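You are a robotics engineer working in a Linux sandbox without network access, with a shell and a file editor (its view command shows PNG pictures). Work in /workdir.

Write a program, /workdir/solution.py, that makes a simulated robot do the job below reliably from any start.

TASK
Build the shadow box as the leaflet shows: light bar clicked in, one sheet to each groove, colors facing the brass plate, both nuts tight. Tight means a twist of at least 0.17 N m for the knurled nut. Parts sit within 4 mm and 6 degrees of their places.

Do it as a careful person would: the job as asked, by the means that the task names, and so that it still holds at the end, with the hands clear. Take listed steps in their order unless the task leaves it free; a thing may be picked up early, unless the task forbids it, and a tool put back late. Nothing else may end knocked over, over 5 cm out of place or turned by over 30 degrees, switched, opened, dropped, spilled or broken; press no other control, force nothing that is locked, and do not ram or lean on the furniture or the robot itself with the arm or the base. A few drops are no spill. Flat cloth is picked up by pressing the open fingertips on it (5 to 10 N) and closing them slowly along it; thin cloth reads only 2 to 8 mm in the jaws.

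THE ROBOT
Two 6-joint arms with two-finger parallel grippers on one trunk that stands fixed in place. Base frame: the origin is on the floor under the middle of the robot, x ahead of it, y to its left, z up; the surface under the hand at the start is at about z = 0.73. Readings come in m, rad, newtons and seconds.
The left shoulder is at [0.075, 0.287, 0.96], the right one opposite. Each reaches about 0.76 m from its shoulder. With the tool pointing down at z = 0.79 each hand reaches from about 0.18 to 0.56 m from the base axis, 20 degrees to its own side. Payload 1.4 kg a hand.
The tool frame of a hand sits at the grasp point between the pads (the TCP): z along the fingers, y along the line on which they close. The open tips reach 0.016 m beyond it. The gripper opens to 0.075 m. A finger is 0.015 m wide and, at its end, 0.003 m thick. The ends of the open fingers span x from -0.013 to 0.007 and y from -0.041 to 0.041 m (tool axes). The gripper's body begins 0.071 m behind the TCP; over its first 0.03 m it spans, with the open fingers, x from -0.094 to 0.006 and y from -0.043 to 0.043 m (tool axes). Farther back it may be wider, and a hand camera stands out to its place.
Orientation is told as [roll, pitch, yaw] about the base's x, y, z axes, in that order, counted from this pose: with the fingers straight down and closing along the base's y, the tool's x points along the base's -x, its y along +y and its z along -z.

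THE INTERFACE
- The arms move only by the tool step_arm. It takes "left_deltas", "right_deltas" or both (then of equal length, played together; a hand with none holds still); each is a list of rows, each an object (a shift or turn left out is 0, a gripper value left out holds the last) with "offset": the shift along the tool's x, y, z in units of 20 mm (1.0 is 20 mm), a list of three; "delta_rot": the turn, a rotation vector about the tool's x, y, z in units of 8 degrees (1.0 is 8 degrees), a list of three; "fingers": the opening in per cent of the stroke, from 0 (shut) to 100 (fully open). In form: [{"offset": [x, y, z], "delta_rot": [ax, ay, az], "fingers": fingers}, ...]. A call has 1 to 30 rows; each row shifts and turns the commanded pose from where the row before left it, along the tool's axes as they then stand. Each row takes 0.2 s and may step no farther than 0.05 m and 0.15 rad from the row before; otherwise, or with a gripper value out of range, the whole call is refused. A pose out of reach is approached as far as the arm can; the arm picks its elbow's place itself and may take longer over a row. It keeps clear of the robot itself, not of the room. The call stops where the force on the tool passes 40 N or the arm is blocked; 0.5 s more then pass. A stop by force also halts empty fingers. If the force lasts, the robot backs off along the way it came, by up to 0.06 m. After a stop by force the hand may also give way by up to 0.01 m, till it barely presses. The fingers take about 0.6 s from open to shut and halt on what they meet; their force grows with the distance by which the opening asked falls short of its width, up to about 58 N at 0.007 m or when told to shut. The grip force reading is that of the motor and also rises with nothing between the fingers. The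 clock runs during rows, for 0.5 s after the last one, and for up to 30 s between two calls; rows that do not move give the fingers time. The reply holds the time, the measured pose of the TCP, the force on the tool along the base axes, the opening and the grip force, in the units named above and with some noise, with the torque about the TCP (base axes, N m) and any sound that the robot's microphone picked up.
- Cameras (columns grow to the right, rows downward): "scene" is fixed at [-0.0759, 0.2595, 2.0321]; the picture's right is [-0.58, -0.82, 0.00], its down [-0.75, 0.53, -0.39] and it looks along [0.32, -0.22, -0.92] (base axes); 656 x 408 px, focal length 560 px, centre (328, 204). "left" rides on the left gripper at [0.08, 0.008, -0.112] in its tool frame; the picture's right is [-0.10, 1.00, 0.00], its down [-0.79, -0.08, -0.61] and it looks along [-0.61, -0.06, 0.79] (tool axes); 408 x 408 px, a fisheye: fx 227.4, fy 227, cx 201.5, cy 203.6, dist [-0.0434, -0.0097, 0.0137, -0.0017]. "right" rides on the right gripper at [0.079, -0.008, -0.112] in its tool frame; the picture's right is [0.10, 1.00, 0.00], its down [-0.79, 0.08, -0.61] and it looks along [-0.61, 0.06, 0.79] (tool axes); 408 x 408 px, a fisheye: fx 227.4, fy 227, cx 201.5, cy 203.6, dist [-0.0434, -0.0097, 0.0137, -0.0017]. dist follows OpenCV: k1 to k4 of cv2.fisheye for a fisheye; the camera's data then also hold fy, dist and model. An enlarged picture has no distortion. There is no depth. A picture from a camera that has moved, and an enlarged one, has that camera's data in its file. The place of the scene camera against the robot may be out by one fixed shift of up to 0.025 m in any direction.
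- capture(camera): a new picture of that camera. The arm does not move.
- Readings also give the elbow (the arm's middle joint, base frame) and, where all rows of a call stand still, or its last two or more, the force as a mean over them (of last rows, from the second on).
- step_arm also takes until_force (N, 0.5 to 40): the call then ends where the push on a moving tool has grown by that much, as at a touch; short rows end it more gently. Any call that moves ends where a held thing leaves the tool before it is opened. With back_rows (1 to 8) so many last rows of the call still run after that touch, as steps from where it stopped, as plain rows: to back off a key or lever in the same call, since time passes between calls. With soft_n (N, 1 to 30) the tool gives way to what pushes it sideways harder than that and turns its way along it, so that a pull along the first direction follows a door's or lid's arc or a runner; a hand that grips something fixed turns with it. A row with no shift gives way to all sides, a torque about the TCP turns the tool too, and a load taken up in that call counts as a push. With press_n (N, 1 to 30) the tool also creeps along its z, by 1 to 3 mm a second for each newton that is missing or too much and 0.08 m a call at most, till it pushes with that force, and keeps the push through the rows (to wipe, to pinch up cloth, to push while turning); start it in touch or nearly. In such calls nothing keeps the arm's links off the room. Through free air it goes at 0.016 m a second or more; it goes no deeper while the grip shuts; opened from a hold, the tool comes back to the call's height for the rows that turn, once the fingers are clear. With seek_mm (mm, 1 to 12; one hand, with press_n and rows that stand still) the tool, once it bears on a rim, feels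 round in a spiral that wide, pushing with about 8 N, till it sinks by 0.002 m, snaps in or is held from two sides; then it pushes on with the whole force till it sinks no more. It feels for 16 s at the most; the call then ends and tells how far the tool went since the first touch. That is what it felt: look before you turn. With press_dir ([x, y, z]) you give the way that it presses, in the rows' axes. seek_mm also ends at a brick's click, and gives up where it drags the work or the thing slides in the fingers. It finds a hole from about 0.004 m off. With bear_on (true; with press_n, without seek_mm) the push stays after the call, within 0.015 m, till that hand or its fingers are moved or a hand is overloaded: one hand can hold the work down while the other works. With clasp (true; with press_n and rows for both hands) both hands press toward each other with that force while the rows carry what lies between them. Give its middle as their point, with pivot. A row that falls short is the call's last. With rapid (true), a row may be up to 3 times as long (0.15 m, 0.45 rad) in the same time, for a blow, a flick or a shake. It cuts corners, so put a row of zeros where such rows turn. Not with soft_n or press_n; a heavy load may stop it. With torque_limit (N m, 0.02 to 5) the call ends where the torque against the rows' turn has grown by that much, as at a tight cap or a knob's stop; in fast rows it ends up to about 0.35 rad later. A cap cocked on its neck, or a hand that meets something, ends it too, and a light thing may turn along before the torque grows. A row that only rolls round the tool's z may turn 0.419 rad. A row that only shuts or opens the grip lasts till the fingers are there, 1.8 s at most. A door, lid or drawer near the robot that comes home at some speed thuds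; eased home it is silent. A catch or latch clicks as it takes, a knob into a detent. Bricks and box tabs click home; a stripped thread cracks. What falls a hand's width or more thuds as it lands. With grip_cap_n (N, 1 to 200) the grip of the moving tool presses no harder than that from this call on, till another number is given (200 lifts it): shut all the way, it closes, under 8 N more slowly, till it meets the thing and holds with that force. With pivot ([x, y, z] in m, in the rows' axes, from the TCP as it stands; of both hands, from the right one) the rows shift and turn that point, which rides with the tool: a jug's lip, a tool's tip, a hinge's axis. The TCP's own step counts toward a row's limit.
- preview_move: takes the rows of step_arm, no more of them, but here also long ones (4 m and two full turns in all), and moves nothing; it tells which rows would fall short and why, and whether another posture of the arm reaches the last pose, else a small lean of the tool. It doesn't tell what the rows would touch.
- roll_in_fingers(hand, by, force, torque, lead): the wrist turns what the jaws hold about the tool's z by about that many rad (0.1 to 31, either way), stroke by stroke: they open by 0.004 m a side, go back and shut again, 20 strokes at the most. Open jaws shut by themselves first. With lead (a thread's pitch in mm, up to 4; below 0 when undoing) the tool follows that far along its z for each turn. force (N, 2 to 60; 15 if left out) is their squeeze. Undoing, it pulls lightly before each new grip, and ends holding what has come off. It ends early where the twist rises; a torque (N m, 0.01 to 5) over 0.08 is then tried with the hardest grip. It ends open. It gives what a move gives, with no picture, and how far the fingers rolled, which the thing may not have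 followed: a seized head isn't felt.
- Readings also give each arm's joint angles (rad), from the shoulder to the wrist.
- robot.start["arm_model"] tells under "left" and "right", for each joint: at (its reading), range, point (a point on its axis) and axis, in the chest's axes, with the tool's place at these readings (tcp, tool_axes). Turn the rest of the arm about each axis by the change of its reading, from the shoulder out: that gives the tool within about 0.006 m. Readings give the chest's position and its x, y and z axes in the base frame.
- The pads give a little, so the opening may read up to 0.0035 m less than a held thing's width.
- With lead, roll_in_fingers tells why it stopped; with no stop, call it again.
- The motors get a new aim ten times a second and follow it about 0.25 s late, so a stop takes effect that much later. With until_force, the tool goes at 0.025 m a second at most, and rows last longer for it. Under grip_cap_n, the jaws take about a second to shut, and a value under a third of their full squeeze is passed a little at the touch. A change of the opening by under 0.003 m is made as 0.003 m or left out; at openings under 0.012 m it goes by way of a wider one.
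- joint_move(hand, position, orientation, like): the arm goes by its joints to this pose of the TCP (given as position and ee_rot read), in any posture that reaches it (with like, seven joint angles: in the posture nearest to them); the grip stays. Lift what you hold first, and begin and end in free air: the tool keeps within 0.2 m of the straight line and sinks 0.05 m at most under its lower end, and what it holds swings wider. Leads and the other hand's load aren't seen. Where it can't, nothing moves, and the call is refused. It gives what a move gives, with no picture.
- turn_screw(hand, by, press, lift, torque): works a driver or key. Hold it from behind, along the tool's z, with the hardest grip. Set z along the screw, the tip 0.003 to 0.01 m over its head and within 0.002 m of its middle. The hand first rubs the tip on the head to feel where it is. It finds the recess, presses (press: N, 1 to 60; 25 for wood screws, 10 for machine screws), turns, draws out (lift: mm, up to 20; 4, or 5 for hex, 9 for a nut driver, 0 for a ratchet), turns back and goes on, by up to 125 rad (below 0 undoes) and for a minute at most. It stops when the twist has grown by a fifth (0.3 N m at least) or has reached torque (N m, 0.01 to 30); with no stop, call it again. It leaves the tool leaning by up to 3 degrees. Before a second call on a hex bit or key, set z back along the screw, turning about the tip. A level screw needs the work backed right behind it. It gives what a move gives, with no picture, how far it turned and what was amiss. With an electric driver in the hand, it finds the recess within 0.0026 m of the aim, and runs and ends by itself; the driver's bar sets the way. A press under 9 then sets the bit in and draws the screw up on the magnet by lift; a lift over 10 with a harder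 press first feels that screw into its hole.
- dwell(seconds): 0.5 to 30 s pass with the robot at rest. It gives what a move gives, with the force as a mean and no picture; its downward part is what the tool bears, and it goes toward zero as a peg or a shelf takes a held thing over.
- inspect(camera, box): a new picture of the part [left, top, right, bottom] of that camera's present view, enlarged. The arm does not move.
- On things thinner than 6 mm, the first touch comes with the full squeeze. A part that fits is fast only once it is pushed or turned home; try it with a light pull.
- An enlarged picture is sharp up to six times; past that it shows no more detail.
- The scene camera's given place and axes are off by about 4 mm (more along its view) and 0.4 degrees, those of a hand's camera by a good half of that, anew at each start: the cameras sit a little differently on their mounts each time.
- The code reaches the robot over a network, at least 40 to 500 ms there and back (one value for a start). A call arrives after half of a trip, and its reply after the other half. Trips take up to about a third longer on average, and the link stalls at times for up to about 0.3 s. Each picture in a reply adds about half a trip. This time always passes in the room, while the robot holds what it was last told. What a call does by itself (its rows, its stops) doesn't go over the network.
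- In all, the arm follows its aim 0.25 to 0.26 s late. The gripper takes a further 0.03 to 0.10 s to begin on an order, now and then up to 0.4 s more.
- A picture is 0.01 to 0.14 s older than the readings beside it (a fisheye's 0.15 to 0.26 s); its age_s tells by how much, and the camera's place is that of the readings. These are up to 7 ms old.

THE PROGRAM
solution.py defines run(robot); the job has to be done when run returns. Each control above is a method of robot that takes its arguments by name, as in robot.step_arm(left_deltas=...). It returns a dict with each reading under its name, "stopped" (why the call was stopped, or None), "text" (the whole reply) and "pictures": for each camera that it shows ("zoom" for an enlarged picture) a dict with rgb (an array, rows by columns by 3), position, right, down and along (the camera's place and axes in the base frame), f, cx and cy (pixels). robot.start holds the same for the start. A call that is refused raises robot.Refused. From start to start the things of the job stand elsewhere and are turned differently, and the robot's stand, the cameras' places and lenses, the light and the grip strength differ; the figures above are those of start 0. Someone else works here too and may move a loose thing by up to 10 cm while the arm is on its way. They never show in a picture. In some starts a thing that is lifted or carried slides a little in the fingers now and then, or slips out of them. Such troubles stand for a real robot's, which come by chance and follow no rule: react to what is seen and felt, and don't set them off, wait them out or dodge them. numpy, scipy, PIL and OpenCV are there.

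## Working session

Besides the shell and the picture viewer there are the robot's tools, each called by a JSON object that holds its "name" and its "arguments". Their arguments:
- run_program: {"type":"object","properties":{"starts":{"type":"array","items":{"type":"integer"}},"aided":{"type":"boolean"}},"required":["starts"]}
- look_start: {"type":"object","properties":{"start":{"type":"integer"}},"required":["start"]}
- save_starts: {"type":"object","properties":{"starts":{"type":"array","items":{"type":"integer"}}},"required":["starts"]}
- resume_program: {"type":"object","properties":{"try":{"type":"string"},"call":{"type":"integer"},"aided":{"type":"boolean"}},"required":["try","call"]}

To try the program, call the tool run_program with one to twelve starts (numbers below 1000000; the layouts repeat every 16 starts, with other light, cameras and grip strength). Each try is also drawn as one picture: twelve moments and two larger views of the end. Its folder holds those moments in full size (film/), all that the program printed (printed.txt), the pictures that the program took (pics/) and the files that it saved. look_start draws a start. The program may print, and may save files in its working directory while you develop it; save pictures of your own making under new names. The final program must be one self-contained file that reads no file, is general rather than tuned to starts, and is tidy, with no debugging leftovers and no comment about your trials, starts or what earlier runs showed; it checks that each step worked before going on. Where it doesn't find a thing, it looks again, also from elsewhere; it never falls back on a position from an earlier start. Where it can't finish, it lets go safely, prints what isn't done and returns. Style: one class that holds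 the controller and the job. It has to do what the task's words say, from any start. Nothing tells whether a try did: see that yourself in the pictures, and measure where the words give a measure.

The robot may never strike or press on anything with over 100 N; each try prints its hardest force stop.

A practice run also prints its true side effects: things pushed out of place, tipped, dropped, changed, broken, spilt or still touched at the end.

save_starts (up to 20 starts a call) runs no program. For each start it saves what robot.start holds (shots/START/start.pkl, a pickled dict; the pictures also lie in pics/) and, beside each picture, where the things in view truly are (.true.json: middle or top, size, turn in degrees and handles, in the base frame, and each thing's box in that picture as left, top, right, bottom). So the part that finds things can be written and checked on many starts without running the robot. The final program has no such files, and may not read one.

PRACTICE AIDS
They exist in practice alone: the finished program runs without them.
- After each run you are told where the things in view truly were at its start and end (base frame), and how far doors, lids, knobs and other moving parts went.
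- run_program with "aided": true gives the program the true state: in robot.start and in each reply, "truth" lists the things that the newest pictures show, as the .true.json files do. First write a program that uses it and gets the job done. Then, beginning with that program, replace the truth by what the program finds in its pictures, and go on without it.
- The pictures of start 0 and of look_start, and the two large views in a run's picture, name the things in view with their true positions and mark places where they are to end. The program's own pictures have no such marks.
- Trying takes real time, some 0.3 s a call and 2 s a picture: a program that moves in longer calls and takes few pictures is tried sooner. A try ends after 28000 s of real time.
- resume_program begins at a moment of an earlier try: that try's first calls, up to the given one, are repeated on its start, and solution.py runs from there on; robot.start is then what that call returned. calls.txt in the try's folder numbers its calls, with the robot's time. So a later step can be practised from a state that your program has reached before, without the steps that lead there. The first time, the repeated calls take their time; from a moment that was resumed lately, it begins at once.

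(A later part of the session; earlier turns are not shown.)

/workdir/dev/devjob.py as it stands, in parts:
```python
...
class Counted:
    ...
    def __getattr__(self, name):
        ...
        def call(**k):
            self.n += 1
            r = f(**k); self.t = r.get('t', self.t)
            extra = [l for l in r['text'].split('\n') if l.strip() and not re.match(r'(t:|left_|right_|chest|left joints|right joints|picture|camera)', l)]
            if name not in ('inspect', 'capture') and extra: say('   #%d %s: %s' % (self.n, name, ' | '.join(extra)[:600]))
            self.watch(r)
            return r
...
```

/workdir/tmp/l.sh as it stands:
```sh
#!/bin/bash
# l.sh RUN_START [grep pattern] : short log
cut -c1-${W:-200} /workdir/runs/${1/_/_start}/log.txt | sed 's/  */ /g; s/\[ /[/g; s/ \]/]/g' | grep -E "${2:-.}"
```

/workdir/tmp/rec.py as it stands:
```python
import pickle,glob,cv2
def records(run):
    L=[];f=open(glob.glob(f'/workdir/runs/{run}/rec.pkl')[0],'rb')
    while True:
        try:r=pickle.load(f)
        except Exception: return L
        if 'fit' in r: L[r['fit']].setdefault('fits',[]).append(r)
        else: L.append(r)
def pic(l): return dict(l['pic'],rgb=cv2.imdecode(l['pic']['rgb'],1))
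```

{"name": "run_program", "arguments": {"starts": [16,17,18,19,20,21,22,23], "aided": true}}

```text
start 16: the program ran to its end; ended at 733 s after 517 calls; force stops 0; side effects: shadow light is still touched; picture: runs/028_start16/film.png
truly, at the start (base frame, m): shadow box plinth middle [0.324, -0.066, 0.813], turned -170.0 degrees; grooved side middle [0.235, 0.145, 0.801], turned -90.0 degrees; grooved side middle [0.385, 0.145, 0.801], turned -90.0 degrees; rabbit paper-cut middle [0.312, 0.278, 0.791], turned -90.0 degrees; cat paper-cut middle [0.436, 0.278, 0.791], turned -90.0 degrees; squirrel paper-cut middle [0.188, 0.278, 0.791], turned -90.0 degrees; fir paper-cut middle [0.374, 0.278, 0.791], turned -90.0 degrees; moon paper-cut middle [0.249, 0.278, 0.791], turned -90.0 degrees; front pane middle [0.385, -0.33, 0.791], turned -92.0 degrees; back board middle [0.433, -0.332, 0.791], turned -92.0 degrees; shadow box lid middle [0.222, -0.324, 0.753], turned -92.0 degrees; light bar middle [0.329, -0.328, 0.744], turned -92.0 degrees; knurled nut middle [0.333, -0.227, 0.742], turned 88.0 degrees; knurled nut middle [0.326, -0.429, 0.742], turned 88.0 degrees; woodwork tray middle [0.305, -0.327, 0.742], turned -92.0 degrees; paper-cut tray middle [0.31, 0.24, 0.742], turned -90.0 degrees
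truly, at the end (base frame, m): shadow box plinth middle [0.312, -0.029, 0.813], turned -91.0 degrees; grooved side middle [0.235, 0.145, 0.801], turned -90.0 degrees; grooved side middle [0.385, 0.145, 0.801], turned -90.0 degrees; rabbit paper-cut middle [0.312, 0.278, 0.791], turned -90.0 degrees; cat paper-cut middle [0.436, 0.278, 0.791], turned -90.0 degrees; squirrel paper-cut middle [0.188, 0.278, 0.791], turned -90.0 degrees; fir paper-cut middle [0.374, 0.278, 0.791], turned -90.0 degrees; moon paper-cut middle [0.249, 0.278, 0.791], turned -90.0 degrees; front pane middle [0.385, -0.33, 0.791], turned -92.0 degrees; back board middle [0.433, -0.332, 0.791], turned -92.0 degrees; shadow box lid middle [0.222, -0.324, 0.753], turned -92.0 degrees; light bar middle [0.347, -0.042, 0.766], turned 89.0 degrees; knurled nut middle [0.326, -0.429, 0.742], turned 88.0 degrees; shadow box leaflet middle [0.608, -0.153, 0.863], turned -87.0 degrees; woodwork tray middle [0.305, -0.327, 0.742], turned -92.0 degrees; paper-cut tray middle [0.31, 0.24, 0.742], turned -90.0 degrees
Setback: the plinth is not to be found.
Setback: the light bar does not go in.
Setback: the light bar does not go in.
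Setback: the light bar does not go in.
Setback: the light bar does not go in.
Setback: the light bar does not go in.
Not done: click in the light bar, set in the right side, set in the left side, tell the sheets apart, slide in the back board, slide in the moon, slide in the fir, slide in the squirrel, slide in the cat, slide in the rabbit, slide in the front pane, put on the lid, start the right nut, run down the right nut, start the left nut, tighten the left nut, tighten the right nut, check the left nut, put the trays back.

start 17: the program ran to its end; ended at 829 s after 430 calls; force stops 0; side effects: shadow light is still touched; picture: runs/028_start17/film.png
truly, at the start (base frame, m): shadow box plinth middle [0.403, -0.03, 0.813], turned 25.0 degrees; grooved side middle [0.332, 0.209, 0.801], turned -87.0 degrees; grooved side middle [0.482, 0.217, 0.801], turned -87.0 degrees; rabbit paper-cut middle [0.402, 0.346, 0.791], turned -87.0 degrees; cat paper-cut middle [0.526, 0.353, 0.791], turned -87.0 degrees; squirrel paper-cut middle [0.278, 0.339, 0.791], turned -87.0 degrees; fir paper-cut middle [0.464, 0.349, 0.791], turned -87.0 degrees; moon paper-cut middle [0.339, 0.343, 0.791], turned -87.0 degrees; front pane middle [0.487, -0.3, 0.791], turned -90.0 degrees; back board middle [0.537, -0.3, 0.791], turned -90.0 degrees; shadow box lid middle [0.327, -0.3, 0.753], turned -90.0 degrees; light bar middle [0.434, -0.3, 0.744], turned -90.0 degrees; knurled nut middle [0.473, -0.186, 0.742], turned -141.0 degrees; knurled nut middle [0.434, -0.401, 0.742], turned 90.0 degrees; paper-cut tray middle [0.402, 0.308, 0.742], turned -87.0 degrees; woodwork tray middle [0.41, -0.3, 0.742], turned -90.0 degrees
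truly, at the end (base frame, m): shadow box plinth middle [0.292, -0.001, 0.813], turned -89.0 degrees; grooved side middle [0.332, 0.209, 0.801], turned -87.0 degrees; grooved side middle [0.482, 0.217, 0.801], turned -87.0 degrees; rabbit paper-cut middle [0.402, 0.346, 0.791], turned -87.0 degrees; cat paper-cut middle [0.526, 0.353, 0.791], turned -87.0 degrees; squirrel paper-cut middle [0.278, 0.339, 0.791], turned -87.0 degrees; fir paper-cut middle [0.464, 0.349, 0.791], turned -87.0 degrees; moon paper-cut middle [0.339, 0.343, 0.791], turned -87.0 degrees; front pane middle [0.487, -0.3, 0.791], turned -90.0 degrees; back board middle [0.537, -0.3, 0.791], turned -90.0 degrees; shadow box lid middle [0.327, -0.3, 0.753], turned -90.0 degrees; light bar middle [0.329, -0.013, 0.767], turned 91.0 degrees; knurled nut middle [0.473, -0.186, 0.742], turned -141.0 degrees; woodwork tray middle [0.41, -0.3, 0.742], turned -90.0 degrees; paper-cut tray middle [0.402, 0.308, 0.742], turned -87.0 degrees; shadow box leaflet middle [0.703, 0.053, 0.863], turned -96.0 degrees
Setback: the left arm has stopped: stopped in row 3 (left hand): the held thing left the tool; the commanded pose is now the measured one.
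Setback: the light bar does not go in.
Setback: the light bar does not go in.
Setback: the light bar does not go in.
Setback: the light bar does not go in.
Setback: the light bar does not go in.
Not done: click in the light bar, set in the right side, set in the left side, tell the sheets apart, slide in the back board, slide in the moon, slide in the fir, slide in the squirrel, slide in the cat, slide in the rabbit, slide in the front pane, put on the lid, start the right nut, run down the right nut, start the left nut, tighten the left nut, tighten the right nut, check the left nut, put the trays back.

start 18: the program ran to its end; ended at 687 s after 391 calls; force stops 0; side effects: shadow firs is still touched; picture: runs/028_start18/film.png
truly, at the start (base frame, m): shadow box plinth middle [0.332, -0.071, 0.813], turned -37.0 degrees; grooved side middle [0.285, 0.145, 0.801], turned -90.0 degrees; grooved side middle [0.435, 0.145, 0.801], turned -90.0 degrees; rabbit paper-cut middle [0.362, 0.278, 0.791], turned -90.0 degrees; cat paper-cut middle [0.486, 0.278, 0.791], turned -90.0 degrees; squirrel paper-cut middle [0.238, 0.278, 0.791], turned -90.0 degrees; fir paper-cut middle [0.424, 0.278, 0.791], turned -90.0 degrees; moon paper-cut middle [0.299, 0.278, 0.791], turned -90.0 degrees; front pane middle [0.431, -0.354, 0.791], turned -89.0 degrees; back board middle [0.481, -0.353, 0.791], turned -89.0 degrees; shadow box lid middle [0.272, -0.356, 0.753], turned -89.0 degrees; light bar middle [0.379, -0.355, 0.744], turned -89.0 degrees; knurled nut middle [0.44, -0.239, 0.742], turned 106.0 degrees; knurled nut middle [0.373, -0.256, 0.742], turned -40.0 degrees; woodwork tray middle [0.355, -0.355, 0.742], turned -89.0 degrees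; paper-cut tray middle [0.36, 0.24, 0.742], turned -90.0 degrees
truly, at the end (base frame, m): shadow box plinth middle [0.28, -0.034, 0.813], turned -91.0 degrees; grooved side middle [0.278, 0.043, 0.807], turned -91.0 degrees; grooved side middle [0.277, -0.113, 0.807], turned 89.0 degrees; rabbit paper-cut middle [0.362, 0.278, 0.791], turned -90.0 degrees; cat paper-cut middle [0.486, 0.278, 0.791], turned -90.0 degrees; squirrel paper-cut middle [0.238, 0.278, 0.791], turned -90.0 degrees; fir paper-cut middle [0.312, 0.0, 0.958], turned -86.0 degrees; moon paper-cut middle [0.305, -0.037, 0.816], turned -90.0 degrees; front pane middle [0.431, -0.354, 0.791], turned -89.0 degrees; back board middle [0.319, -0.038, 0.817], turned -90.0 degrees; shadow box lid middle [0.272, -0.356, 0.753], turned -89.0 degrees; knurled nut middle [0.44, -0.239, 0.742], turned 106.0 degrees; knurled nut middle [0.373, -0.256, 0.742], turned -40.0 degrees; woodwork tray middle [0.355, -0.355, 0.742], turned -89.0 degrees; paper-cut tray middle [0.36, 0.24, 0.742], turned -90.0 degrees; shadow box leaflet middle [0.65, 0.017, 0.863], turned -93.0 degrees
Setback: the fir is not seen over its place.
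Setback: the fir is not seen over its place.
Setback: the fir is not seen over its place.
Setback: the fir is not seen over its place.
Setback: the fir is not seen over its place.
Not done: slide in the fir, slide in the squirrel, slide in the cat, slide in the rabbit, slide in the front pane, put on the lid, start the right nut, run down the right nut, start the left nut, tighten the left nut, tighten the right nut, check the left nut, put the trays back.

start 19: the program ran to its end; ended at 358 s after 209 calls; force stops 0; side effects: none; picture: runs/028_start19/film.png
truly, at the start (base frame, m): shadow box plinth middle [0.367, -0.042, 0.813], turned 25.0 degrees; grooved side middle [0.335, 0.145, 0.801], turned -90.0 degrees; grooved side middle [0.485, 0.145, 0.801], turned -90.0 degrees; rabbit paper-cut middle [0.412, 0.278, 0.791], turned -90.0 degrees; cat paper-cut middle [0.536, 0.278, 0.791], turned -90.0 degrees; squirrel paper-cut middle [0.288, 0.278, 0.791], turned -90.0 degrees; fir paper-cut middle [0.474, 0.278, 0.791], turned -90.0 degrees; moon paper-cut middle [0.349, 0.278, 0.791], turned -90.0 degrees; front pane middle [0.489, -0.35, 0.791], turned -90.0 degrees; back board middle [0.539, -0.35, 0.791], turned -90.0 degrees; shadow box lid middle [0.327, -0.35, 0.753], turned -90.0 degrees; light bar middle [0.434, -0.35, 0.744], turned -90.0 degrees; knurled nut middle [0.503, -0.236, 0.742], turned -97.0 degrees; knurled nut middle [0.434, -0.451, 0.742], turned 90.0 degrees; paper-cut tray middle [0.41, 0.24, 0.742], turned -90.0 degrees; woodwork tray middle [0.41, -0.35, 0.742], turned -90.0 degrees
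truly, at the end (base frame, m): shadow box plinth middle [0.288, -0.039, 0.813], turned -89.0 degrees; grooved side middle [0.335, 0.145, 0.801], turned -90.0 degrees; grooved side middle [0.485, 0.145, 0.801], turned -90.0 degrees; rabbit paper-cut middle [0.412, 0.278, 0.791], turned -90.0 degrees; cat paper-cut middle [0.536, 0.278, 0.791], turned -90.0 degrees; squirrel paper-cut middle [0.288, 0.278, 0.791], turned -90.0 degrees; fir paper-cut middle [0.474, 0.278, 0.791], turned -90.0 degrees; moon paper-cut middle [0.349, 0.278, 0.791], turned -90.0 degrees; front pane middle [0.488, -0.35, 0.791], turned -90.0 degrees; back board middle [0.538, -0.35, 0.791], turned -90.0 degrees; shadow box lid middle [0.335, -0.36, 0.753], turned -88.0 degrees; light bar middle [0.434, -0.35, 0.744], turned -90.0 degrees; knurled nut middle [0.503, -0.236, 0.742], turned -97.0 degrees; knurled nut middle [0.434, -0.451, 0.742], turned 90.0 degrees; woodwork tray middle [0.41, -0.35, 0.742], turned -90.0 degrees; paper-cut tray middle [0.41, 0.24, 0.742], turned -90.0 degrees
Setback: the light bar is not where it was.
Setback: the fingers have missed the light bar.
Setback: the fingers have missed the light bar.
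Setback: the fingers have missed the light bar.
Setback: the light bar is not where it was.
Not done: click in the light bar, set in the right side, set in the left side, tell the sheets apart, slide in the back board, slide in the moon, slide in the fir, slide in the squirrel, slide in the cat, slide in the rabbit, slide in the front pane, put on the lid, start the right nut, run down the right nut, start the left nut, tighten the left nut, tighten the right nut, check the left nut, put the trays back.

start 20: the program ran to its end; ended at 326 s after 232 calls; force stops 1, the hardest at 42 N; side effects: shadow light is still touched; picture: runs/028_start20/film.png
truly, at the start (base frame, m): shadow box plinth middle [0.405, 0.001, 0.813], turned 42.0 degrees; grooved side middle [0.385, 0.195, 0.801], turned -90.0 degrees; grooved side middle [0.535, 0.195, 0.801], turned -90.0 degrees; rabbit paper-cut middle [0.462, 0.328, 0.791], turned -90.0 degrees; cat paper-cut middle [0.586, 0.328, 0.791], turned -90.0 degrees; squirrel paper-cut middle [0.338, 0.328, 0.791], turned -90.0 degrees; fir paper-cut middle [0.524, 0.328, 0.791], turned -90.0 degrees; moon paper-cut middle [0.399, 0.328, 0.791], turned -90.0 degrees; front pane middle [0.536, -0.3, 0.791], turned -90.0 degrees; back board middle [0.586, -0.3, 0.791], turned -90.0 degrees; shadow box lid middle [0.377, -0.3, 0.753], turned -90.0 degrees; light bar middle [0.484, -0.3, 0.744], turned -90.0 degrees; knurled nut middle [0.499, -0.186, 0.742], turned -105.0 degrees; knurled nut middle [0.484, -0.401, 0.742], turned 90.0 degrees; paper-cut tray middle [0.46, 0.29, 0.742], turned -90.0 degrees; woodwork tray middle [0.46, -0.3, 0.742], turned -90.0 degrees
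truly, at the end (base frame, m): shadow box plinth middle [0.329, 0.002, 0.813], turned -89.0 degrees; grooved side middle [0.385, 0.195, 0.801], turned -90.0 degrees; grooved side middle [0.535, 0.195, 0.801], turned -90.0 degrees; rabbit paper-cut middle [0.462, 0.328, 0.791], turned -90.0 degrees; cat paper-cut middle [0.586, 0.328, 0.791], turned -90.0 degrees; squirrel paper-cut middle [0.338, 0.328, 0.791], turned -90.0 degrees; fir paper-cut middle [0.524, 0.328, 0.791], turned -90.0 degrees; moon paper-cut middle [0.399, 0.328, 0.791], turned -90.0 degrees; front pane middle [0.464, -0.305, 0.791], turned -91.0 degrees; back board middle [0.516, -0.306, 0.791], turned -91.0 degrees; shadow box lid middle [0.303, -0.303, 0.753], turned -91.0 degrees; light bar middle [0.361, -0.003, 0.767], turned -89.0 degrees; knurled nut middle [0.427, -0.19, 0.742], turned -106.0 degrees; knurled nut middle [0.409, -0.405, 0.742], turned 89.0 degrees; woodwork tray middle [0.386, -0.304, 0.742], turned -91.0 degrees; paper-cut tray middle [0.46, 0.29, 0.742], turned -90.0 degrees
Setback: the plinth is not where it was.
Setback: the right arm has stopped: stopped in row 4 (right hand): the force on the tool passed its limit at 42 N (the readings are from after the stop); the commanded pose is now the measured one.
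Setback: the light bar has not clicked.
Setback: the light bar has not clicked.
Setback: the light bar has not clicked.
Setback: the light bar has not clicked.
Not done: click in the light bar, set in the right side, set in the left side, tell the sheets apart, slide in the back board, slide in the moon, slide in the fir, slide in the squirrel, slide in the cat, slide in the rabbit, slide in the front pane, put on the lid, start the right nut, run down the right nut, start the left nut, tighten the left nut, tighten the right nut, check the left nut, put the trays back.

start 21: the program ran to its end; ended at 798 s after 410 calls; force stops 0; side effects: shadow light is still touched; picture: runs/028_start21/film.png
truly, at the start (base frame, m): shadow box plinth middle [0.32, -0.131, 0.813], turned -32.0 degrees; grooved side middle [0.285, 0.095, 0.801], turned -90.0 degrees; grooved side middle [0.435, 0.095, 0.801], turned -90.0 degrees; rabbit paper-cut middle [0.362, 0.228, 0.791], turned -90.0 degrees; cat paper-cut middle [0.486, 0.228, 0.791], turned -90.0 degrees; squirrel paper-cut middle [0.238, 0.228, 0.791], turned -90.0 degrees; fir paper-cut middle [0.424, 0.228, 0.791], turned -90.0 degrees; moon paper-cut middle [0.299, 0.228, 0.791], turned -90.0 degrees; front pane middle [0.436, -0.4, 0.791], turned -90.0 degrees; back board middle [0.486, -0.4, 0.791], turned -90.0 degrees; shadow box lid middle [0.277, -0.4, 0.753], turned -90.0 degrees; light bar middle [0.384, -0.4, 0.744], turned -90.0 degrees; knurled nut middle [0.384, -0.299, 0.742], turned 90.0 degrees; knurled nut middle [0.375, -0.514, 0.742], turned 14.0 degrees; woodwork tray middle [0.36, -0.4, 0.742], turned -90.0 degrees; paper-cut tray middle [0.36, 0.19, 0.742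], turned -90.0 degrees
truly, at the end (base frame, m): shadow box plinth middle [0.274, -0.087, 0.813], turned -88.0 degrees; grooved side middle [0.285, 0.095, 0.801], turned -90.0 degrees; grooved side middle [0.435, 0.095, 0.801], turned -90.0 degrees; rabbit paper-cut middle [0.362, 0.228, 0.791], turned -90.0 degrees; cat paper-cut middle [0.486, 0.228, 0.791], turned -90.0 degrees; squirrel paper-cut middle [0.238, 0.228, 0.791], turned -90.0 degrees; fir paper-cut middle [0.424, 0.228, 0.791], turned -90.0 degrees; moon paper-cut middle [0.299, 0.228, 0.791], turned -90.0 degrees; front pane middle [0.436, -0.4, 0.791], turned -90.0 degrees; back board middle [0.486, -0.4, 0.791], turned -90.0 degrees; shadow box lid middle [0.277, -0.4, 0.753], turned -90.0 degrees; light bar middle [0.31, -0.098, 0.766], turned -88.0 degrees; knurled nut middle [0.384, -0.299, 0.742], turned 90.0 degrees; knurled nut middle [0.375, -0.514, 0.742], turned 14.0 degrees; paper-cut tray middle [0.36, 0.19, 0.742], turned -90.0 degrees; woodwork tray middle [0.36, -0.4, 0.742], turned -90.0 degrees
Setback: the light bar is not where it was.
Setback: the light bar does not go in.
Setback: the light bar does not go in.
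Setback: the light bar does not go in.
Setback: the light bar does not go in.
Not done: click in the light bar, set in the right side, set in the left side, tell the sheets apart, slide in the back board, slide in the moon, slide in the fir, slide in the squirrel, slide in the cat, slide in the rabbit, slide in the front pane, put on the lid, start the right nut, run down the right nut, start the left nut, tighten the left nut, tighten the right nut, check the left nut, put the trays back.

start 22: the program ran to its end; ended at 920 s after 511 calls; force stops 0; side effects: shadow moon is still touched; picture: runs/028_start22/film.png
truly, at the start (base frame, m): shadow box plinth middle [0.401, 0.011, 0.813], turned -28.0 degrees; grooved side middle [0.335, 0.195, 0.801], turned -90.0 degrees; grooved side middle [0.485, 0.195, 0.801], turned -90.0 degrees; rabbit paper-cut middle [0.412, 0.328, 0.791], turned -90.0 degrees; cat paper-cut middle [0.536, 0.328, 0.791], turned -90.0 degrees; squirrel paper-cut middle [0.288, 0.328, 0.791], turned -90.0 degrees; fir paper-cut middle [0.474, 0.328, 0.791], turned -90.0 degrees; moon paper-cut middle [0.349, 0.328, 0.791], turned -90.0 degrees; front pane middle [0.487, -0.3, 0.791], turned -89.0 degrees; back board middle [0.537, -0.299, 0.791], turned -89.0 degrees; shadow box lid middle [0.324, -0.304, 0.753], turned -89.0 degrees; light bar middle [0.431, -0.302, 0.744], turned -89.0 degrees; knurled nut middle [0.469, -0.193, 0.742], turned -141.0 degrees; knurled nut middle [0.433, -0.403, 0.742], turned 91.0 degrees; woodwork tray middle [0.407, -0.302, 0.742], turned -89.0 degrees; paper-cut tray middle [0.41, 0.29, 0.742], turned -90.0 degrees
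truly, at the end (base frame, m): shadow box plinth middle [0.31, -0.009, 0.813], turned -88.0 degrees; grooved side middle [0.307, 0.069, 0.805], turned -88.0 degrees; grooved side middle [0.312, -0.087, 0.805], turned 92.0 degrees; rabbit paper-cut middle [0.412, 0.328, 0.791], turned -90.0 degrees; cat paper-cut middle [0.536, 0.328, 0.791], turned -90.0 degrees; squirrel paper-cut middle [0.288, 0.328, 0.791], turned -90.0 degrees; fir paper-cut middle [0.474, 0.328, 0.791], turned -90.0 degrees; moon paper-cut middle [0.338, -0.008, 0.814], turned -88.0 degrees; front pane middle [0.487, -0.3, 0.791], turned -89.0 degrees; back board middle [0.352, -0.007, 0.813], turned -88.0 degrees; shadow box lid middle [0.324, -0.304, 0.753], turned -89.0 degrees; light bar middle [0.345, -0.008, 0.762], turned -88.0 degrees; knurled nut middle [0.469, -0.193, 0.742], turned -141.0 degrees; woodwork tray middle [0.407, -0.302, 0.742], turned -89.0 degrees; paper-cut tray middle [0.41, 0.29, 0.742], turned -90.0 degrees; shadow box leaflet middle [0.706, 0.007, 0.863], turned -95.0 degrees
Setback: the left arm has stopped: stopped in row 3 (left hand): the held thing left the tool; the commanded pose is now the measured one.
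Setback: the light bar is not where it was.
Setback: the light bar is not where it was.
Setback: the left side does not go in.
Setback: the moon is not in its place.
Setback: the moon is not in its place.
Setback: the moon is not in its place.
Setback: the moon is not in its place.
Setback: the moon is not in its place.
Not done: slide in the moon, slide in the fir, slide in the squirrel, slide in the cat, slide in the rabbit, slide in the front pane, put on the lid, start the right nut, run down the right nut, start the left nut, tighten the left nut, tighten the right nut, check the left nut, put the trays back.

start 23: the program ran to its end; ended at 784 s after 505 calls; force stops 0; side effects: shadow light is still touched; picture: runs/028_start23/film.png
truly, at the start (base frame, m): shadow box plinth middle [0.451, -0.071, 0.813], turned 87.0 degrees; grooved side middle [0.331, 0.113, 0.801], turned -86.0 degrees; grooved side middle [0.481, 0.123, 0.801], turned -86.0 degrees; rabbit paper-cut middle [0.399, 0.251, 0.791], turned -86.0 degrees; cat paper-cut middle [0.523, 0.259, 0.791], turned -86.0 degrees; squirrel paper-cut middle [0.275, 0.242, 0.791], turned -86.0 degrees; fir paper-cut middle [0.461, 0.255, 0.791], turned -86.0 degrees; moon paper-cut middle [0.336, 0.246, 0.791], turned -86.0 degrees; front pane middle [0.489, -0.4, 0.791], turned -90.0 degrees; back board middle [0.539, -0.4, 0.791], turned -90.0 degrees; shadow box lid middle [0.327, -0.4, 0.753], turned -90.0 degrees; light bar middle [0.434, -0.4, 0.744], turned -90.0 degrees; knurled nut middle [0.529, -0.293, 0.742], turned 24.0 degrees; knurled nut middle [0.464, -0.299, 0.742], turned 4.0 degrees; paper-cut tray middle [0.399, 0.213, 0.742], turned -86.0 degrees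; woodwork tray middle [0.41, -0.4, 0.742], turned -90.0 degrees
truly, at the end (base frame, m): shadow box plinth middle [0.296, -0.072, 0.813], turned -89.0 degrees; grooved side middle [0.331, 0.113, 0.801], turned -86.0 degrees; grooved side middle [0.481, 0.123, 0.801], turned -86.0 degrees; rabbit paper-cut middle [0.399, 0.251, 0.791], turned -86.0 degrees; cat paper-cut middle [0.523, 0.259, 0.791], turned -86.0 degrees; squirrel paper-cut middle [0.275, 0.242, 0.791], turned -86.0 degrees; fir paper-cut middle [0.461, 0.255, 0.791], turned -86.0 degrees; moon paper-cut middle [0.336, 0.246, 0.791], turned -86.0 degrees; front pane middle [0.486, -0.4, 0.791], turned -90.0 degrees; back board middle [0.536, -0.4, 0.791], turned -90.0 degrees; shadow box lid middle [0.327, -0.4, 0.753], turned -90.0 degrees; light bar middle [0.33, -0.049, 0.766], turned -89.0 degrees; knurled nut middle [0.529, -0.293, 0.742], turned 24.0 degrees; knurled nut middle [0.464, -0.299, 0.742], turned 4.0 degrees; paper-cut tray middle [0.399, 0.213, 0.742], turned -86.0 degrees; woodwork tray middle [0.41, -0.4, 0.742], turned -90.0 degrees
Setback: the left nut is not to be found.
Setback: the right arm has stopped: stopped in row 3 (right hand): the held thing left the tool; the commanded pose is now the measured one.
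Setback: the light bar is not where it was.
Setback: the light bar is not where it was.
Setback: the light bar does not go in.
Setback: the light bar does not go in.
Setback: the light bar does not go in.
Not done: click in the light bar, set in the right side, set in the left side, tell the sheets apart, slide in the back board, slide in the moon, slide in the fir, slide in the squirrel, slide in the cat, slide in the rabbit, slide in the front pane, put on the lid, start the right nut, run down the right nut, start the left nut, tighten the left nut, tighten the right nut, check the left nut, put the trays back.
```

```bash
cd /workdir; for s in 16 21; do echo "--- $s"; W=150 tmp/l.sh 028_$s | awk '/== turn the plinth/{f=1} f' | grep -v '??' | awk '/rel \[/{g=1} g' | head -22; done
```

```text
--- 16
 rel [2.7 1.6 16.9] [-0.1 -0.02 0.13]
 #170 step_arm: stops so far: 1
 truth#170 light bar [343 -42 771 89]
 move#170 right rows 5 at [316 -37 784] lag [-1.2 -1.6 -1.8 -0.4 0.2 0.4] F [-1. 0. -0.1] Tz -0.02 gap 7.9
 see[111] right q0.69/0.68/0.68 n303 s2.9 light bar [-0.2 -0. 0.1] [-0.12 0.12 -0.02]; plinth [2.7 1.6 -0.] [0.02 0.08 -0.35] 0.70/190 0.75/11
 rel [1. 2.9 9.8] [0.08 0.64 0.71]
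 #172 step_arm: stops so far: 1
 move#172 right rows 4 at [319 -38 782] lag [0.4 -0.1 -0.1 0. -0.2 0.1] F [0.5 0.9 -0.4] Tz 0.00 gap 7.9
 off light bar [-0.1 -0.5 8.] [-0.18 -0.05 0.05]
 #173 step_arm: stops so far: 1
 move#173 right rows 5 at [320 -37 779] lag [1.1 1.1 6.4 0.3 -0.4 -0.1] F [0. 1.7 5.4] Tz 0.01 gap 7.9
 off light bar [1.2 -1.3 5.] [-0.37 -0.27 -0.07]
 #174 step_arm: stops so far: 1
 move#174 right rows 4 at [319 -40 783] lag [-0.1 -1.2 0.4 -0.4 0.1 -0.] F [1.2 -0.4 -0.8] Tz 0.01 gap 7.9
 off light bar [-1.4 0.1 8.3] [0.07 0.39 -0.04]
 #175 step_arm: stops so far: 1
 truth#175 light bar [348 -41 767 89]
 move#175 right rows 5 at [321 -36 779] lag [1.7 2.2 6.3 0.5 -0.5 0.2] F [-0.3 2. 5.3] Tz -0.01 gap 7.9
 off light bar [2.4 -1.9 5.] [-0.47 -0.46 0.15]
 #176 step_arm: stops so far: 1
 move#176 right rows 4 at [321 -37 786] lag [1.8 0.8 3.8 0.4 -0.6 0.] F [-0.4 0.3 -1.] Tz 0.01 gap 7.9
 off light bar [1. -2. 11.9] [-0.58 -0.4 0.04]
--- 21
 rel [0.9 1.4 19.6] [0.39 -0.17 0.36]
 truth#119 light bar [309 -99 773 -88]
 move#119 right rows 5 at [317 -87 786] lag [-0.5 -0.4 0.5 -0.1 0.1 0.2] F [0.1 -1. 0.9] Tz 0.05 gap 7.7
 see[68] right q0.65/0.43/0.65 n421 s0.8 light bar [-0.1 0. -0.] [0.22 0.12 -0.02]; plinth [-0.3 -0.5 0.2] [0.02 -0.03 0.06] 0.65/220 0.81/201
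 rel [0.8 0. 11.8] [0.07 0.01 0.08]
 move#121 right rows 4 at [319 -86 783] lag [1.9 0.8 1.5 0.3 -0.5 0.] F [0.1 -0.3 0.3] Tz 0.04 gap 7.7
 off light bar [-0.9 2.1 9.5] [0.48 0.28 0.02]
 move#122 right rows 3 at [318 -86 782] lag [0.7 0.6 0.6 0.2 -0.2 0.1] F [1. 0.7 0.4] Tz -0.02 gap 7.7
 off light bar [-0.7 0.7 8.6] [0.19 0.18 0.06]
 truth#123 light bar [310 -98 767 -88]
 move#123 right rows 5 at [317 -86 780] lag [0.3 0.2 7.2 -0.1 -0.2 -0.1] F [-0.6 0.5 5.4] Tz 0.01 gap 7.7
 off light bar [-0.2 0.3 5.7] [0.17 -0.1 -0.06]
 move#124 right rows 3 at [317 -88 781] lag [-0. -1.3 -0.7 -0.2 0.1 -0.2] F [0.2 0.3 -1.2] Tz -0.01 gap 7.7
 off light bar [1.3 -0.1 7.3] [-0.12 -0.2 -0.24]
 move#125 right rows 5 at [319 -86 780] lag [1.9 0.6 7.7 0.3 -0.3 -0.2] F [-1.4 1.7 6.7] Tz -0.01 gap 7.7
 off light bar [-0.7 2. 6.2] [0.3 0.29 -0.18]
 move#126 right rows 3 at [316 -87 782] lag [-0.9 -0.4 0.1 -0.1 0.1 0.2] F [0.4 0.9 -1.9] Tz 0.03 gap 7.7
 off light bar [0.4 -0.9 8.1] [-0.11 -0.1 0.22]
 move#127 right rows 5 at [318 -86 780] lag [1. 0.8 7.3 0.2 -0.6 0.1] F [-2.2 -0.7 7.4] Tz -0.01 gap 7.7
 off light bar [-0.8 1.3 5.8] [0.58 0.16 0.11]
 move#128 right rows 4 at [319 -87 785] lag [1.4 -0.4 0.1 0.3 -0.1 -0.1] F [-0.3 0.4 -1.2] Tz 0.00 gap 7.7
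 see[69] right q0.65/0.64/0.65 n412 s2.0 light bar [-0. 0. -0.1] [0.11 -0.17 0.]; plinth [1. 1.2 0.7] [0.11 -0.05 -0.32] 0.65/218 0.89/194
```

```bash
cd /workdir && sed -i "s/|picture|camera)/|picture|camera|stops so far)/" dev/devjob.py; for s in 027_9 028_18 028_22 028_20; do echo "--- $s"; W=150 tmp/l.sh $s | awk '/== turn the plinth/{f=1} /== click/{f=0} f' | grep -v '??' | awk '/rel \[/{g=1} g' | grep -E 'off|heard|truth' | cut -c1-60 | head -16 | tr '\n' ';' | sed 's/light bar//g'; echo; done; python3 - <<'E'
import sys;sys.path.insert(0,'tmp')
from rec import *
for r,i in (('028_start21',69),('028_start16',111)):
    L=records(r)
    print([t for t in L[i]['truth'] if t['name'] in('light bar','shadow box plinth')])
E
python3 tmp/w.py 3 1 028_21=69 028_16=111 028_20=-1 raw
```

```text
--- 027_9
 truth#90  [308 5 771 92]; off  [-2.1 -0.7 10.6] [-0.03 0.08 -0.24]; off  [0.7 -0.4 8.1] [0.01 -0.2 0.16]; truth#94  [307 7 763 92]; off  [0.4 -0.3 1.3] [-0.14 0.1 0.04]; off  [0. 0.3 0.7] [0.09 0.2 0.15]; #98 step_arm: heard: snap; off  [0.1 0.8 -0.5] [0.1 0.32 0.15]; off  [0.4 -0.2 0.1] [0.06 0.14 0.07]; off  [0.4 -0. 0.5] [0. 0. 0.];
--- 028_18
 truth#122  [314 -35 771 90]; off  [0.7 -0.2 7.3] [-0.01 -0.32 -0.2]; truth#125  [315 -34 762 89]; off  [0.4 0.6 1.6] [0.1 -0.09 -0.31]; #127 step_arm: heard: snap; off  [0.2 -0.2 0.] [-0.01 0.08 -0.3]; off  [0.4 0.2 0.2] [0.01 0.03 -0.08]; off  [0.2 0. 0.6] [0. 0. -0.];
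--- 028_22
 truth#156  [342 -5 774 -88]; truth#158  [344 -8 769 -88]; off  [0.6 -1.7 7.8] [-0.44 -0.04 0.14]; off  [-0.3 -0.9 8.5] [-0.14 0. -0.03]; off  [-1.6 0.3 3.9] [0.21 0.34 -0.04]; off  [0.3 -0.2 7.9] [-0.14 -0.11 -0.03]; truth#162  [345 -8 763 -88]; off  [0.6 0.2 1.4] [0.26 0.11 0.08]; off  [0.3 -0.8 0.4] [-0.03 0.18 0.19]; #166 step_arm: heard: snap; off  [-0.7 -1.4 -1.2] [-0.14 0.52 0.18]; off  [-0.1 0.3 -1.4] [-0.18 0.32 0.17]; off  [0.3 -0.1 0.7] [0. 0. 0.];
--- 028_20
 truth#137  [361 -1 778 -89]; truth#139  [365 3 776 -89]; off  [-4. 2.2 9.2] [0.55 0.38 0.04]; off  [-0.8 -0.6 10.] [0.18 0.13 0.02]; truth#141  [363 -2 767 -89]; off  [0.9 -0.5 -0.2] [-0.2 -0.2 0.1]; off  [0.5 -1. -0.4] [-0.32 -0.04 0.11]; off  [0.1 -1.6 -0.9] [-0.44 -0.1 0.11]; off  [0.2 -2.3 -1.] [-0.44 -0.11 0.22]; off  [0.4 -2.3 -1.5] [-0.5 -0.11 0.17]; truth#155  [365 0 783 -89]; truth#160  [363 -2 775 -89]; off  [-0.5 0.1 8.8] [-0.08 -0.08 -0.16]; truth#161  [362 -3 767 -89]; off  [0.1 -1.3 0.7] [-0.08 0.13 0.26]; off  [-0.5 -1.8 -0.] [-0.39 0.39 0.23];
[{'name': 'shadow box plinth', 'centre': [0.274, -0.086, 0.813], 'size': [0.224, 0.124, 0.167], 'yaw': -88.0, 'tilt': 0, 'foot_top_z': [0.73, 0.897]}, {'name': 'light bar', 'centre': [0.309, -0.098, 0.772], 'size': [0.12, 0.009, 0.019], 'yaw': -88.0, 'tilt': 1, 'foot_top_z': [0.762, 0.782]}]
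[{'name': 'shadow box plinth', 'centre': [0.312, -0.029, 0.813], 'size': [0.224, 0.124, 0.167], 'yaw': -91.0, 'tilt': 0, 'foot_top_z': [0.73, 0.897]}, {'name': 'light bar', 'centre': [0.343, -0.042, 0.771], 'size': [0.12, 0.009, 0.019], 'yaw': 89.0, 'tilt': 1, 'foot_top_z': [0.761, 0.781]}]
```

View /workdir/tmp/m.png

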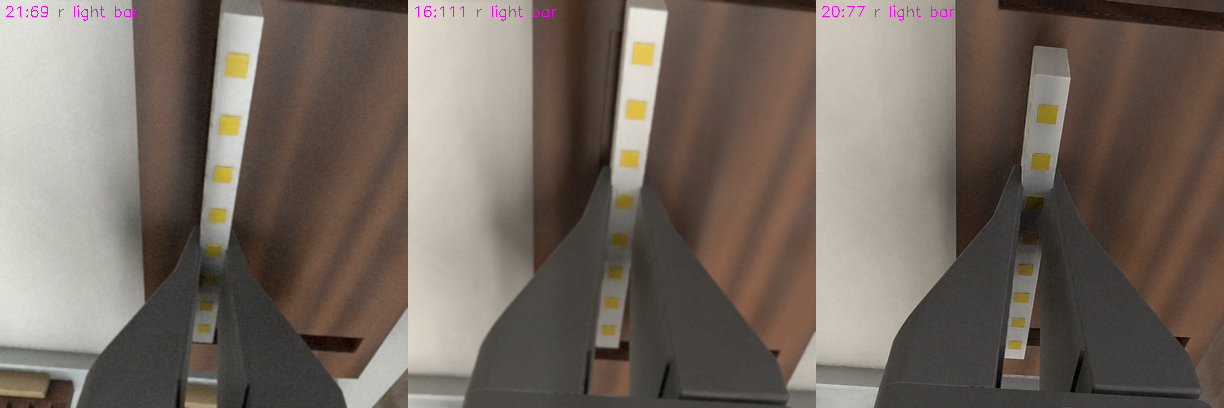

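```bash
cd /workdir && for s in 16 17 19 20 21 22 23; do echo "--- $s"; W=110 tmp/l.sh 028_$s | awk '/== click/{f=1} !f' | awk '/rel \[/{g=1} !g' | grep -E 'pick.*light bar|see.* light bar|!!|truth#[1-9].*(light|wood)' | sed 's/light bar//; s/ right / /; s/; plinth.*//; s/] \[.*/]/' | cut -c1-90 | head -12; done
```

```text
--- 16
!! parts: the plinth is not to be found @survey>find
 pick[100]  at [313. -341. 735.] -90 0.32 0.32 0.23 0.36 0.61 0.61 0.41 0.37 0.22 0.22 0.4
 see[108] q0.61 n340 s0.9  [-0.3 -1.5 1.2]
 see[109] q0.62 n342 s0.6  [-0. 0.1 -0.3]
 truth#166  [327 -328 782 -92]
 truth#167  [370 -117 880 49]
 truth#168  [344 -39 778 89]
 see[110] q0.67/0.61/0.66 n295 s2.3  [-0.3 0.1 0.3]
--- 17
 pick[28]  at [429. -317. 735.] -90 0.23 0.23 0.46 0.38 0.22 0.22 0.30 0.39 0.22 0.25 0.47
!! plinth: the left arm has stopped: stopped in row 3 (left hand): the held thing left the
 see[35] q0.81 n258 s1.0  [-1. -3.8 -0.5]
 see[36] q0.73 n340 s1.2  [1.2 0.2 -0.]
 truth#79  [427 -299 780 -90]
 truth#80  [314 -27 793 82]
 truth#81  [307 -16 784 89]
 see[37] q0.59/0.63/0.72 n375 s2.3  [0.3 0.2 0.6]
--- 19
 pick[36]  at [319. -469. 734.] 2 0.22 0.22 0.31 0.35 0.43 0.42 0.31 0.34 0.33 0.33 0.17 0
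 see[60] q0.00 n0 s0.0 FAIL  [0. 0. 0.]
!! : the light bar is not where it was @fit_bar>right_bar>take>take_hold
--- 20
 pick[43]  at [510. -294. 735.] -87 0.37 0.37 0.27 0.23 0.51 0.51 0.46 0.14 0.61 0.61 0.16
!! plinth: the plinth is not where it was @face_plinth>drag>take_hold
 truth#105  [417 -305 744 -91]
 truth#105 woodwork tray [393 -305 742 -91]
 truth#106  [410 -304 744 -91]
 truth#106 woodwork tray [386 -304 742 -91]
 pick[61]  at [435. -299. 735.] -88 0.94 0.94 0.29 0.34
 see[66] q0.87 n232 s2.2  [5.4 2.1 -2.6]
 see[67] q0.86 n259 s1.0  [0.6 -0.1 -0.4]
 truth#134  [412 -305 784 -91]
 truth#135  [356 -5 782 -91]
 see[68] q0.75/0.77/0.75 n354 s1.8  [0.3 -0.1 -0.1]
--- 21
 pick[53]  at [390. -418. 735.] -93 0.64 0.64 0.00 0.03 0.67 0.67 0.49 0.42 0.26 0.26 0.13
 see[61] q0.45 n340 s3.3 FAIL  [0. -0. 0.]
!! : the light bar is not where it was @fit_bar>take>take_hold
--- 22
 pick[45]  at [431. -314. 735.] -86 0.44 0.44 0.45 0.30 0.34 0.35 0.31 0.34 0.38 0.38 0.17
!! plinth: the left arm has stopped: stopped in row 3 (left hand): the held thing left the
 see[65] q0.54 n341 s2.3  [-0.1 -6.7 3.7]
 see[66] q0.47 n341 s1.4 FAIL  [-0. 0. 0.]
!! : the light bar is not where it was @fit_bar>take>take_hold
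 pick[73]  at [502. -249. 739.] 92 0.55 0.55 0.26 0.32 0.39 0.39 0.00 0.00 0.52 0.52 0.83 
 see[75] q0.30 n160 s2.3 FAIL  [0. 0. -0.]
!! : the light bar is not where it was @fit_bar>right_bar>take>take_hold
 pick[84]  at [428. -305. 735.] -88 0.35 0.35 0.24 0.21 0.44 0.44 0.41 0.38 0.31 0.31 0.37
 see[85] q0.82 n216 s1.4  [-0.2 -2.5 -1.7]
 see[86] q0.78 n270 s1.3  [1.2 -0. -0.2]
 truth#153  [429 -302 779 -89]
--- 23
 pick[38]  at [431. -419. 735.] 83 0.21 0.20 0.43 0.36 0.85 0.85 0.46 0.35
!! parts: the left nut is not to be found @survey>find_loose_parts>find
 pick[119]  at [433. -418. 735.] 83 0.21 0.21 0.41 0.35 0.22 0.23 0.45 0.34 0.17 0.15 0.12
!! plinth: the arm has stopped: stopped in row 3 (right hand): the held thing left the too
 see[163] q0.50 n340 s2.5  [-3.4 3.3 4.1]
 see[164] q0.47 n341 s0.7 FAIL  [-0. 0. 0.]
!! : the light bar is not where it was @fit_bar>take>take_hold
 pick[175]  at [534. -350. 739.] -92 0.47 0.47 0.29 0.34 0.48 0.48 0.00 0.00 0.35 0.36 0.4
 see[177] q0.27 n203 s2.7 FAIL  [0. 0. 0.]
!! : the light bar is not where it was @fit_bar>right_bar>take>take_hold
 pick[182]  at [437. -417. 735.] 88 0.45 0.46 0.37 0.27 0.78 0.78 0.34 0.38
 see[183] q0.80 n252 s3.3  [7.1 1.4 -4.1]
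```

```bash
cd /workdir && python3 tmp/w.py 4 0.8 028_16=100,108 028_21=53,61 028_22=73,65 028_23=38 028_19=36
```

```text
(no output)
```

View /workdir/tmp/m.png

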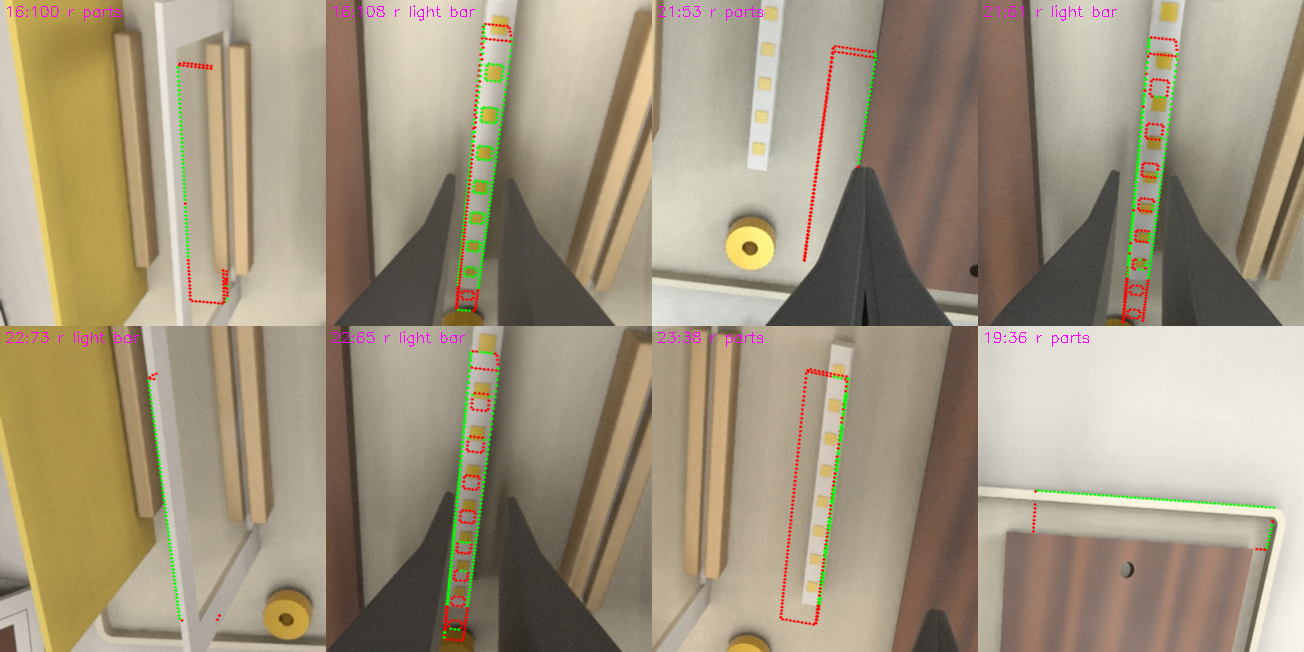

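```bash
cd /workdir && for s in 17 22 23; do echo "--- $s"; W=130 tmp/l.sh 028_$s | grep -B6 -A1 -m1 'left the tool' | grep -v '??'; done; echo; W=150 tmp/l.sh 028_16 | grep -E 'pick.*plinth|truth#[1-9].*plinth' | head; W=150 tmp/l.sh 028_20 | grep -E 'pick.*plinth|truth#[1-9].*plinth|see.*plinth' | head -7;  W=150 tmp/l.sh 028_23 | grep -E 'pick.*nut' | head -8
```

```text
--- 17
 move#58 left rows 7 at [368 5 769] lag [-2. 0.3 2.2 0.6 0.6 0.2] F [0. -0.8 2.] Tz 0.05 gap 27.9
 grip left 0.0 -> 21.8 (58 N)
 truth#60 shadow box plinth [383 12 813 -34]
 truth#61 shadow box plinth [324 1 813 -90]
 truth#62 shadow box plinth [300 -2 814 -90]
 move#62 left rows 62 at [353 14 772] lag [22. -6.1 5. -1.3 -4.6 0.5] F [6.1 -3. -0.9] Tz -0.01 gap 21.6
 #63 step_arm: stopped in row 3 (left hand): the held thing left the tool; the commanded pose is now the measured one
 move#63 left rows 2 at [324 16 776] lag [0. 0. 0. 0. 0. 0.] F [-1.4 0.2 0.5] Tz -0.01 gap 0.0
--- 22
 see[64] left q0.84 n353 s1.0 plinth [-0.2 -0.2 -0.5] [0.18 0.07 -0.14] 
 move#91 left rows 7 at [398 70 767] lag [-1.9 1.8 0.4 0.2 0.4 -0.1] F [0.1 0.8 2.7] Tz 0.03 gap 27.9
 grip left 0.0 -> 21.9 (56 N)
 truth#93 shadow box plinth [374 -9 813 -89]
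 truth#94 shadow box plinth [317 -10 813 -88]
 move#94 left rows 36 at [356 14 771] lag [25.2 -5.9 4.2 -1.4 -5.2 1.1] F [4.3 -1.7 -0.3] Tz 0.07 gap 21.7
 #95 step_arm: stopped in row 3 (left hand): the held thing left the tool; the commanded pose is now the measured one
 truth#95 shadow box plinth [311 -9 813 -88]
--- 23
 see[162] right q0.79 n334 s1.7 plinth [1.7 -0.4 0.1] [0.03 -0.02 -0.16] 
 move#233 right rows 7 at [469 -77 769] lag [-0.6 0.2 1.3 0. 0.1 -0.1] F [0.7 0.6 2.6] Tz 0.04 gap 27.9
 grip right 0.0 -> 21.9 (52 N)
 truth#235 shadow box plinth [379 -90 813 -88]
 truth#236 shadow box plinth [308 -73 814 -88]
 move#236 right rows 37 at [359 -97 774] lag [28.3 4.6 6.8 1. -6.1 -0.4] F [5.5 1.8 -1.1] Tz 0.02 gap 21.6
 #237 step_arm: stopped in row 3 (right hand): the held thing left the tool; the commanded pose is now the measured one
 truth#237 shadow box plinth [300 -72 813 -88]

 pick[5] left plinth at [338. -59. 730.] -172 0.43 0.38 0.46 0.40 0.81 0.73
 pick[23] right plinth NONE 0.09 0.07 0.24 0.16 0.28 0.23 0.32 0.34 0.10 0.10 0.27 0.28 0.07 0.06 0.06 0.07
 pick[32] right plinth NONE 0.15 0.17 0.08 0.08 0.07 0.06 0.37 0.28 0.28 0.27 0.32 0.38 0.05 0.06 0.37 0.12
 pick[41] right plinth NONE 0.13 0.16 0.19 0.15 0.09 0.09 0.24 0.32 0.09 0.07 0.07 0.06 0.06 0.05 0.11 0.10
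 pick[50] right plinth NONE 0.26 0.22 0.23 0.21 0.16 0.11 0.22 0.24 0.14 0.13 0.22 0.24 0.17 0.16 0.13 0.10
 pick[54] left plinth at [338. -60. 730.] -172 0.82 0.75
 pick[65] right plinth at [307. -56. 730.] -170 0.75 0.82
 truth#149 shadow box plinth [351 -57 813 -111]
 truth#150 shadow box plinth [327 -37 813 -91]
 truth#151 shadow box plinth [312 -29 813 -91]
 pick[3] left plinth at [425. 2. 730.] 42 0.80 0.78
 pick[17] right plinth at [441. 9. 730.] 46 0.33 0.27 0.38 0.31 0.31 0.31 0.86 0.42
 see[48] left q0.33 n364 s2.9 FAIL plinth [0. -0. 0.] [-0. -0. 0.] 
 pick[50] left plinth at [425. -3. 730.] 41 0.80 0.79
 see[51] left q0.85 n203 s2.0 plinth [-4.6 4.6 -1.8] [0.3 -0.02 0.07] 
 see[52] left q0.88 n308 s0.8 plinth [0.1 0.4 -0.1] [0.19 0.03 -0.01] 
 truth#89 shadow box plinth [378 4 813 -29]
 pick[40] right right nut at [472. -323. 735.] 36 0.78 0.77
 pick[48] right left nut NONE 0.44 0.44 0.17 0.17 0.11 0.11 0.15 0.15 0.10 0.09 0.05 0.00 0.24 0.23
 pick[57] right left nut NONE 0.09 0.08 0.16 0.16 0.10 0.09 0.08 0.08 0.09 0.09 0.10 0.10 0.07 0.07 0.15 0.15
 pick[65] right left nut NONE 0.46 0.46 0.14 0.13 0.17 0.17 0.15 0.15 0.10 0.10 0.17 0.17 0.15 0.15
 pick[73] right left nut NONE 0.47 0.47 0.36 0.35 0.15 0.15 0.15 0.15 0.00 0.00 0.15 0.16 0.04 0.04
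 pick[121] right right nut at [475. -322. 735.] 128 0.79 0.79
 pick[129] right left nut NONE 0.42 0.42 0.14 0.14 0.12 0.12 0.09 0.08 0.17 0.17 0.04 0.03 0.04 0.00
 pick[138] right left nut NONE 0.04 0.04 0.15 0.15 0.11 0.11 0.08 0.08 0.08 0.08 0.11 0.11 0.09 0.09 0.08 0.08
```

```bash
cd /workdir && python3 tmp/w.py 4 0.8 028_16=15,16,17,14 028_23=41,42,58,59;  W=150 tmp/l.sh 028_16 | grep -E 'pick.*tray' | head -3
```

```text
 pick[14] left paper tray at [322. 247. 730.] -92 0.62 0.37 0.50 0.32 0.24 0.23 0.47 0.34 0.30 0.18 0.44 0.24 0.21 0.13 0.27 0.20
 pick[63] left paper tray at [321. 248. 730.] -91 0.62 0.38 0.21 0.23 0.43 0.35 0.46 0.27 0.37 0.21 0.23 0.13 0.37 0.31 0.20 0.12
 pick[74] right wood tray at [290. -327. 730.] -90 0.63 0.56 0.35 0.35 0.47 0.39 0.39 0.28 0.29 0.21 0.23 0.22 0.57 0.45 0.33 0.33
```

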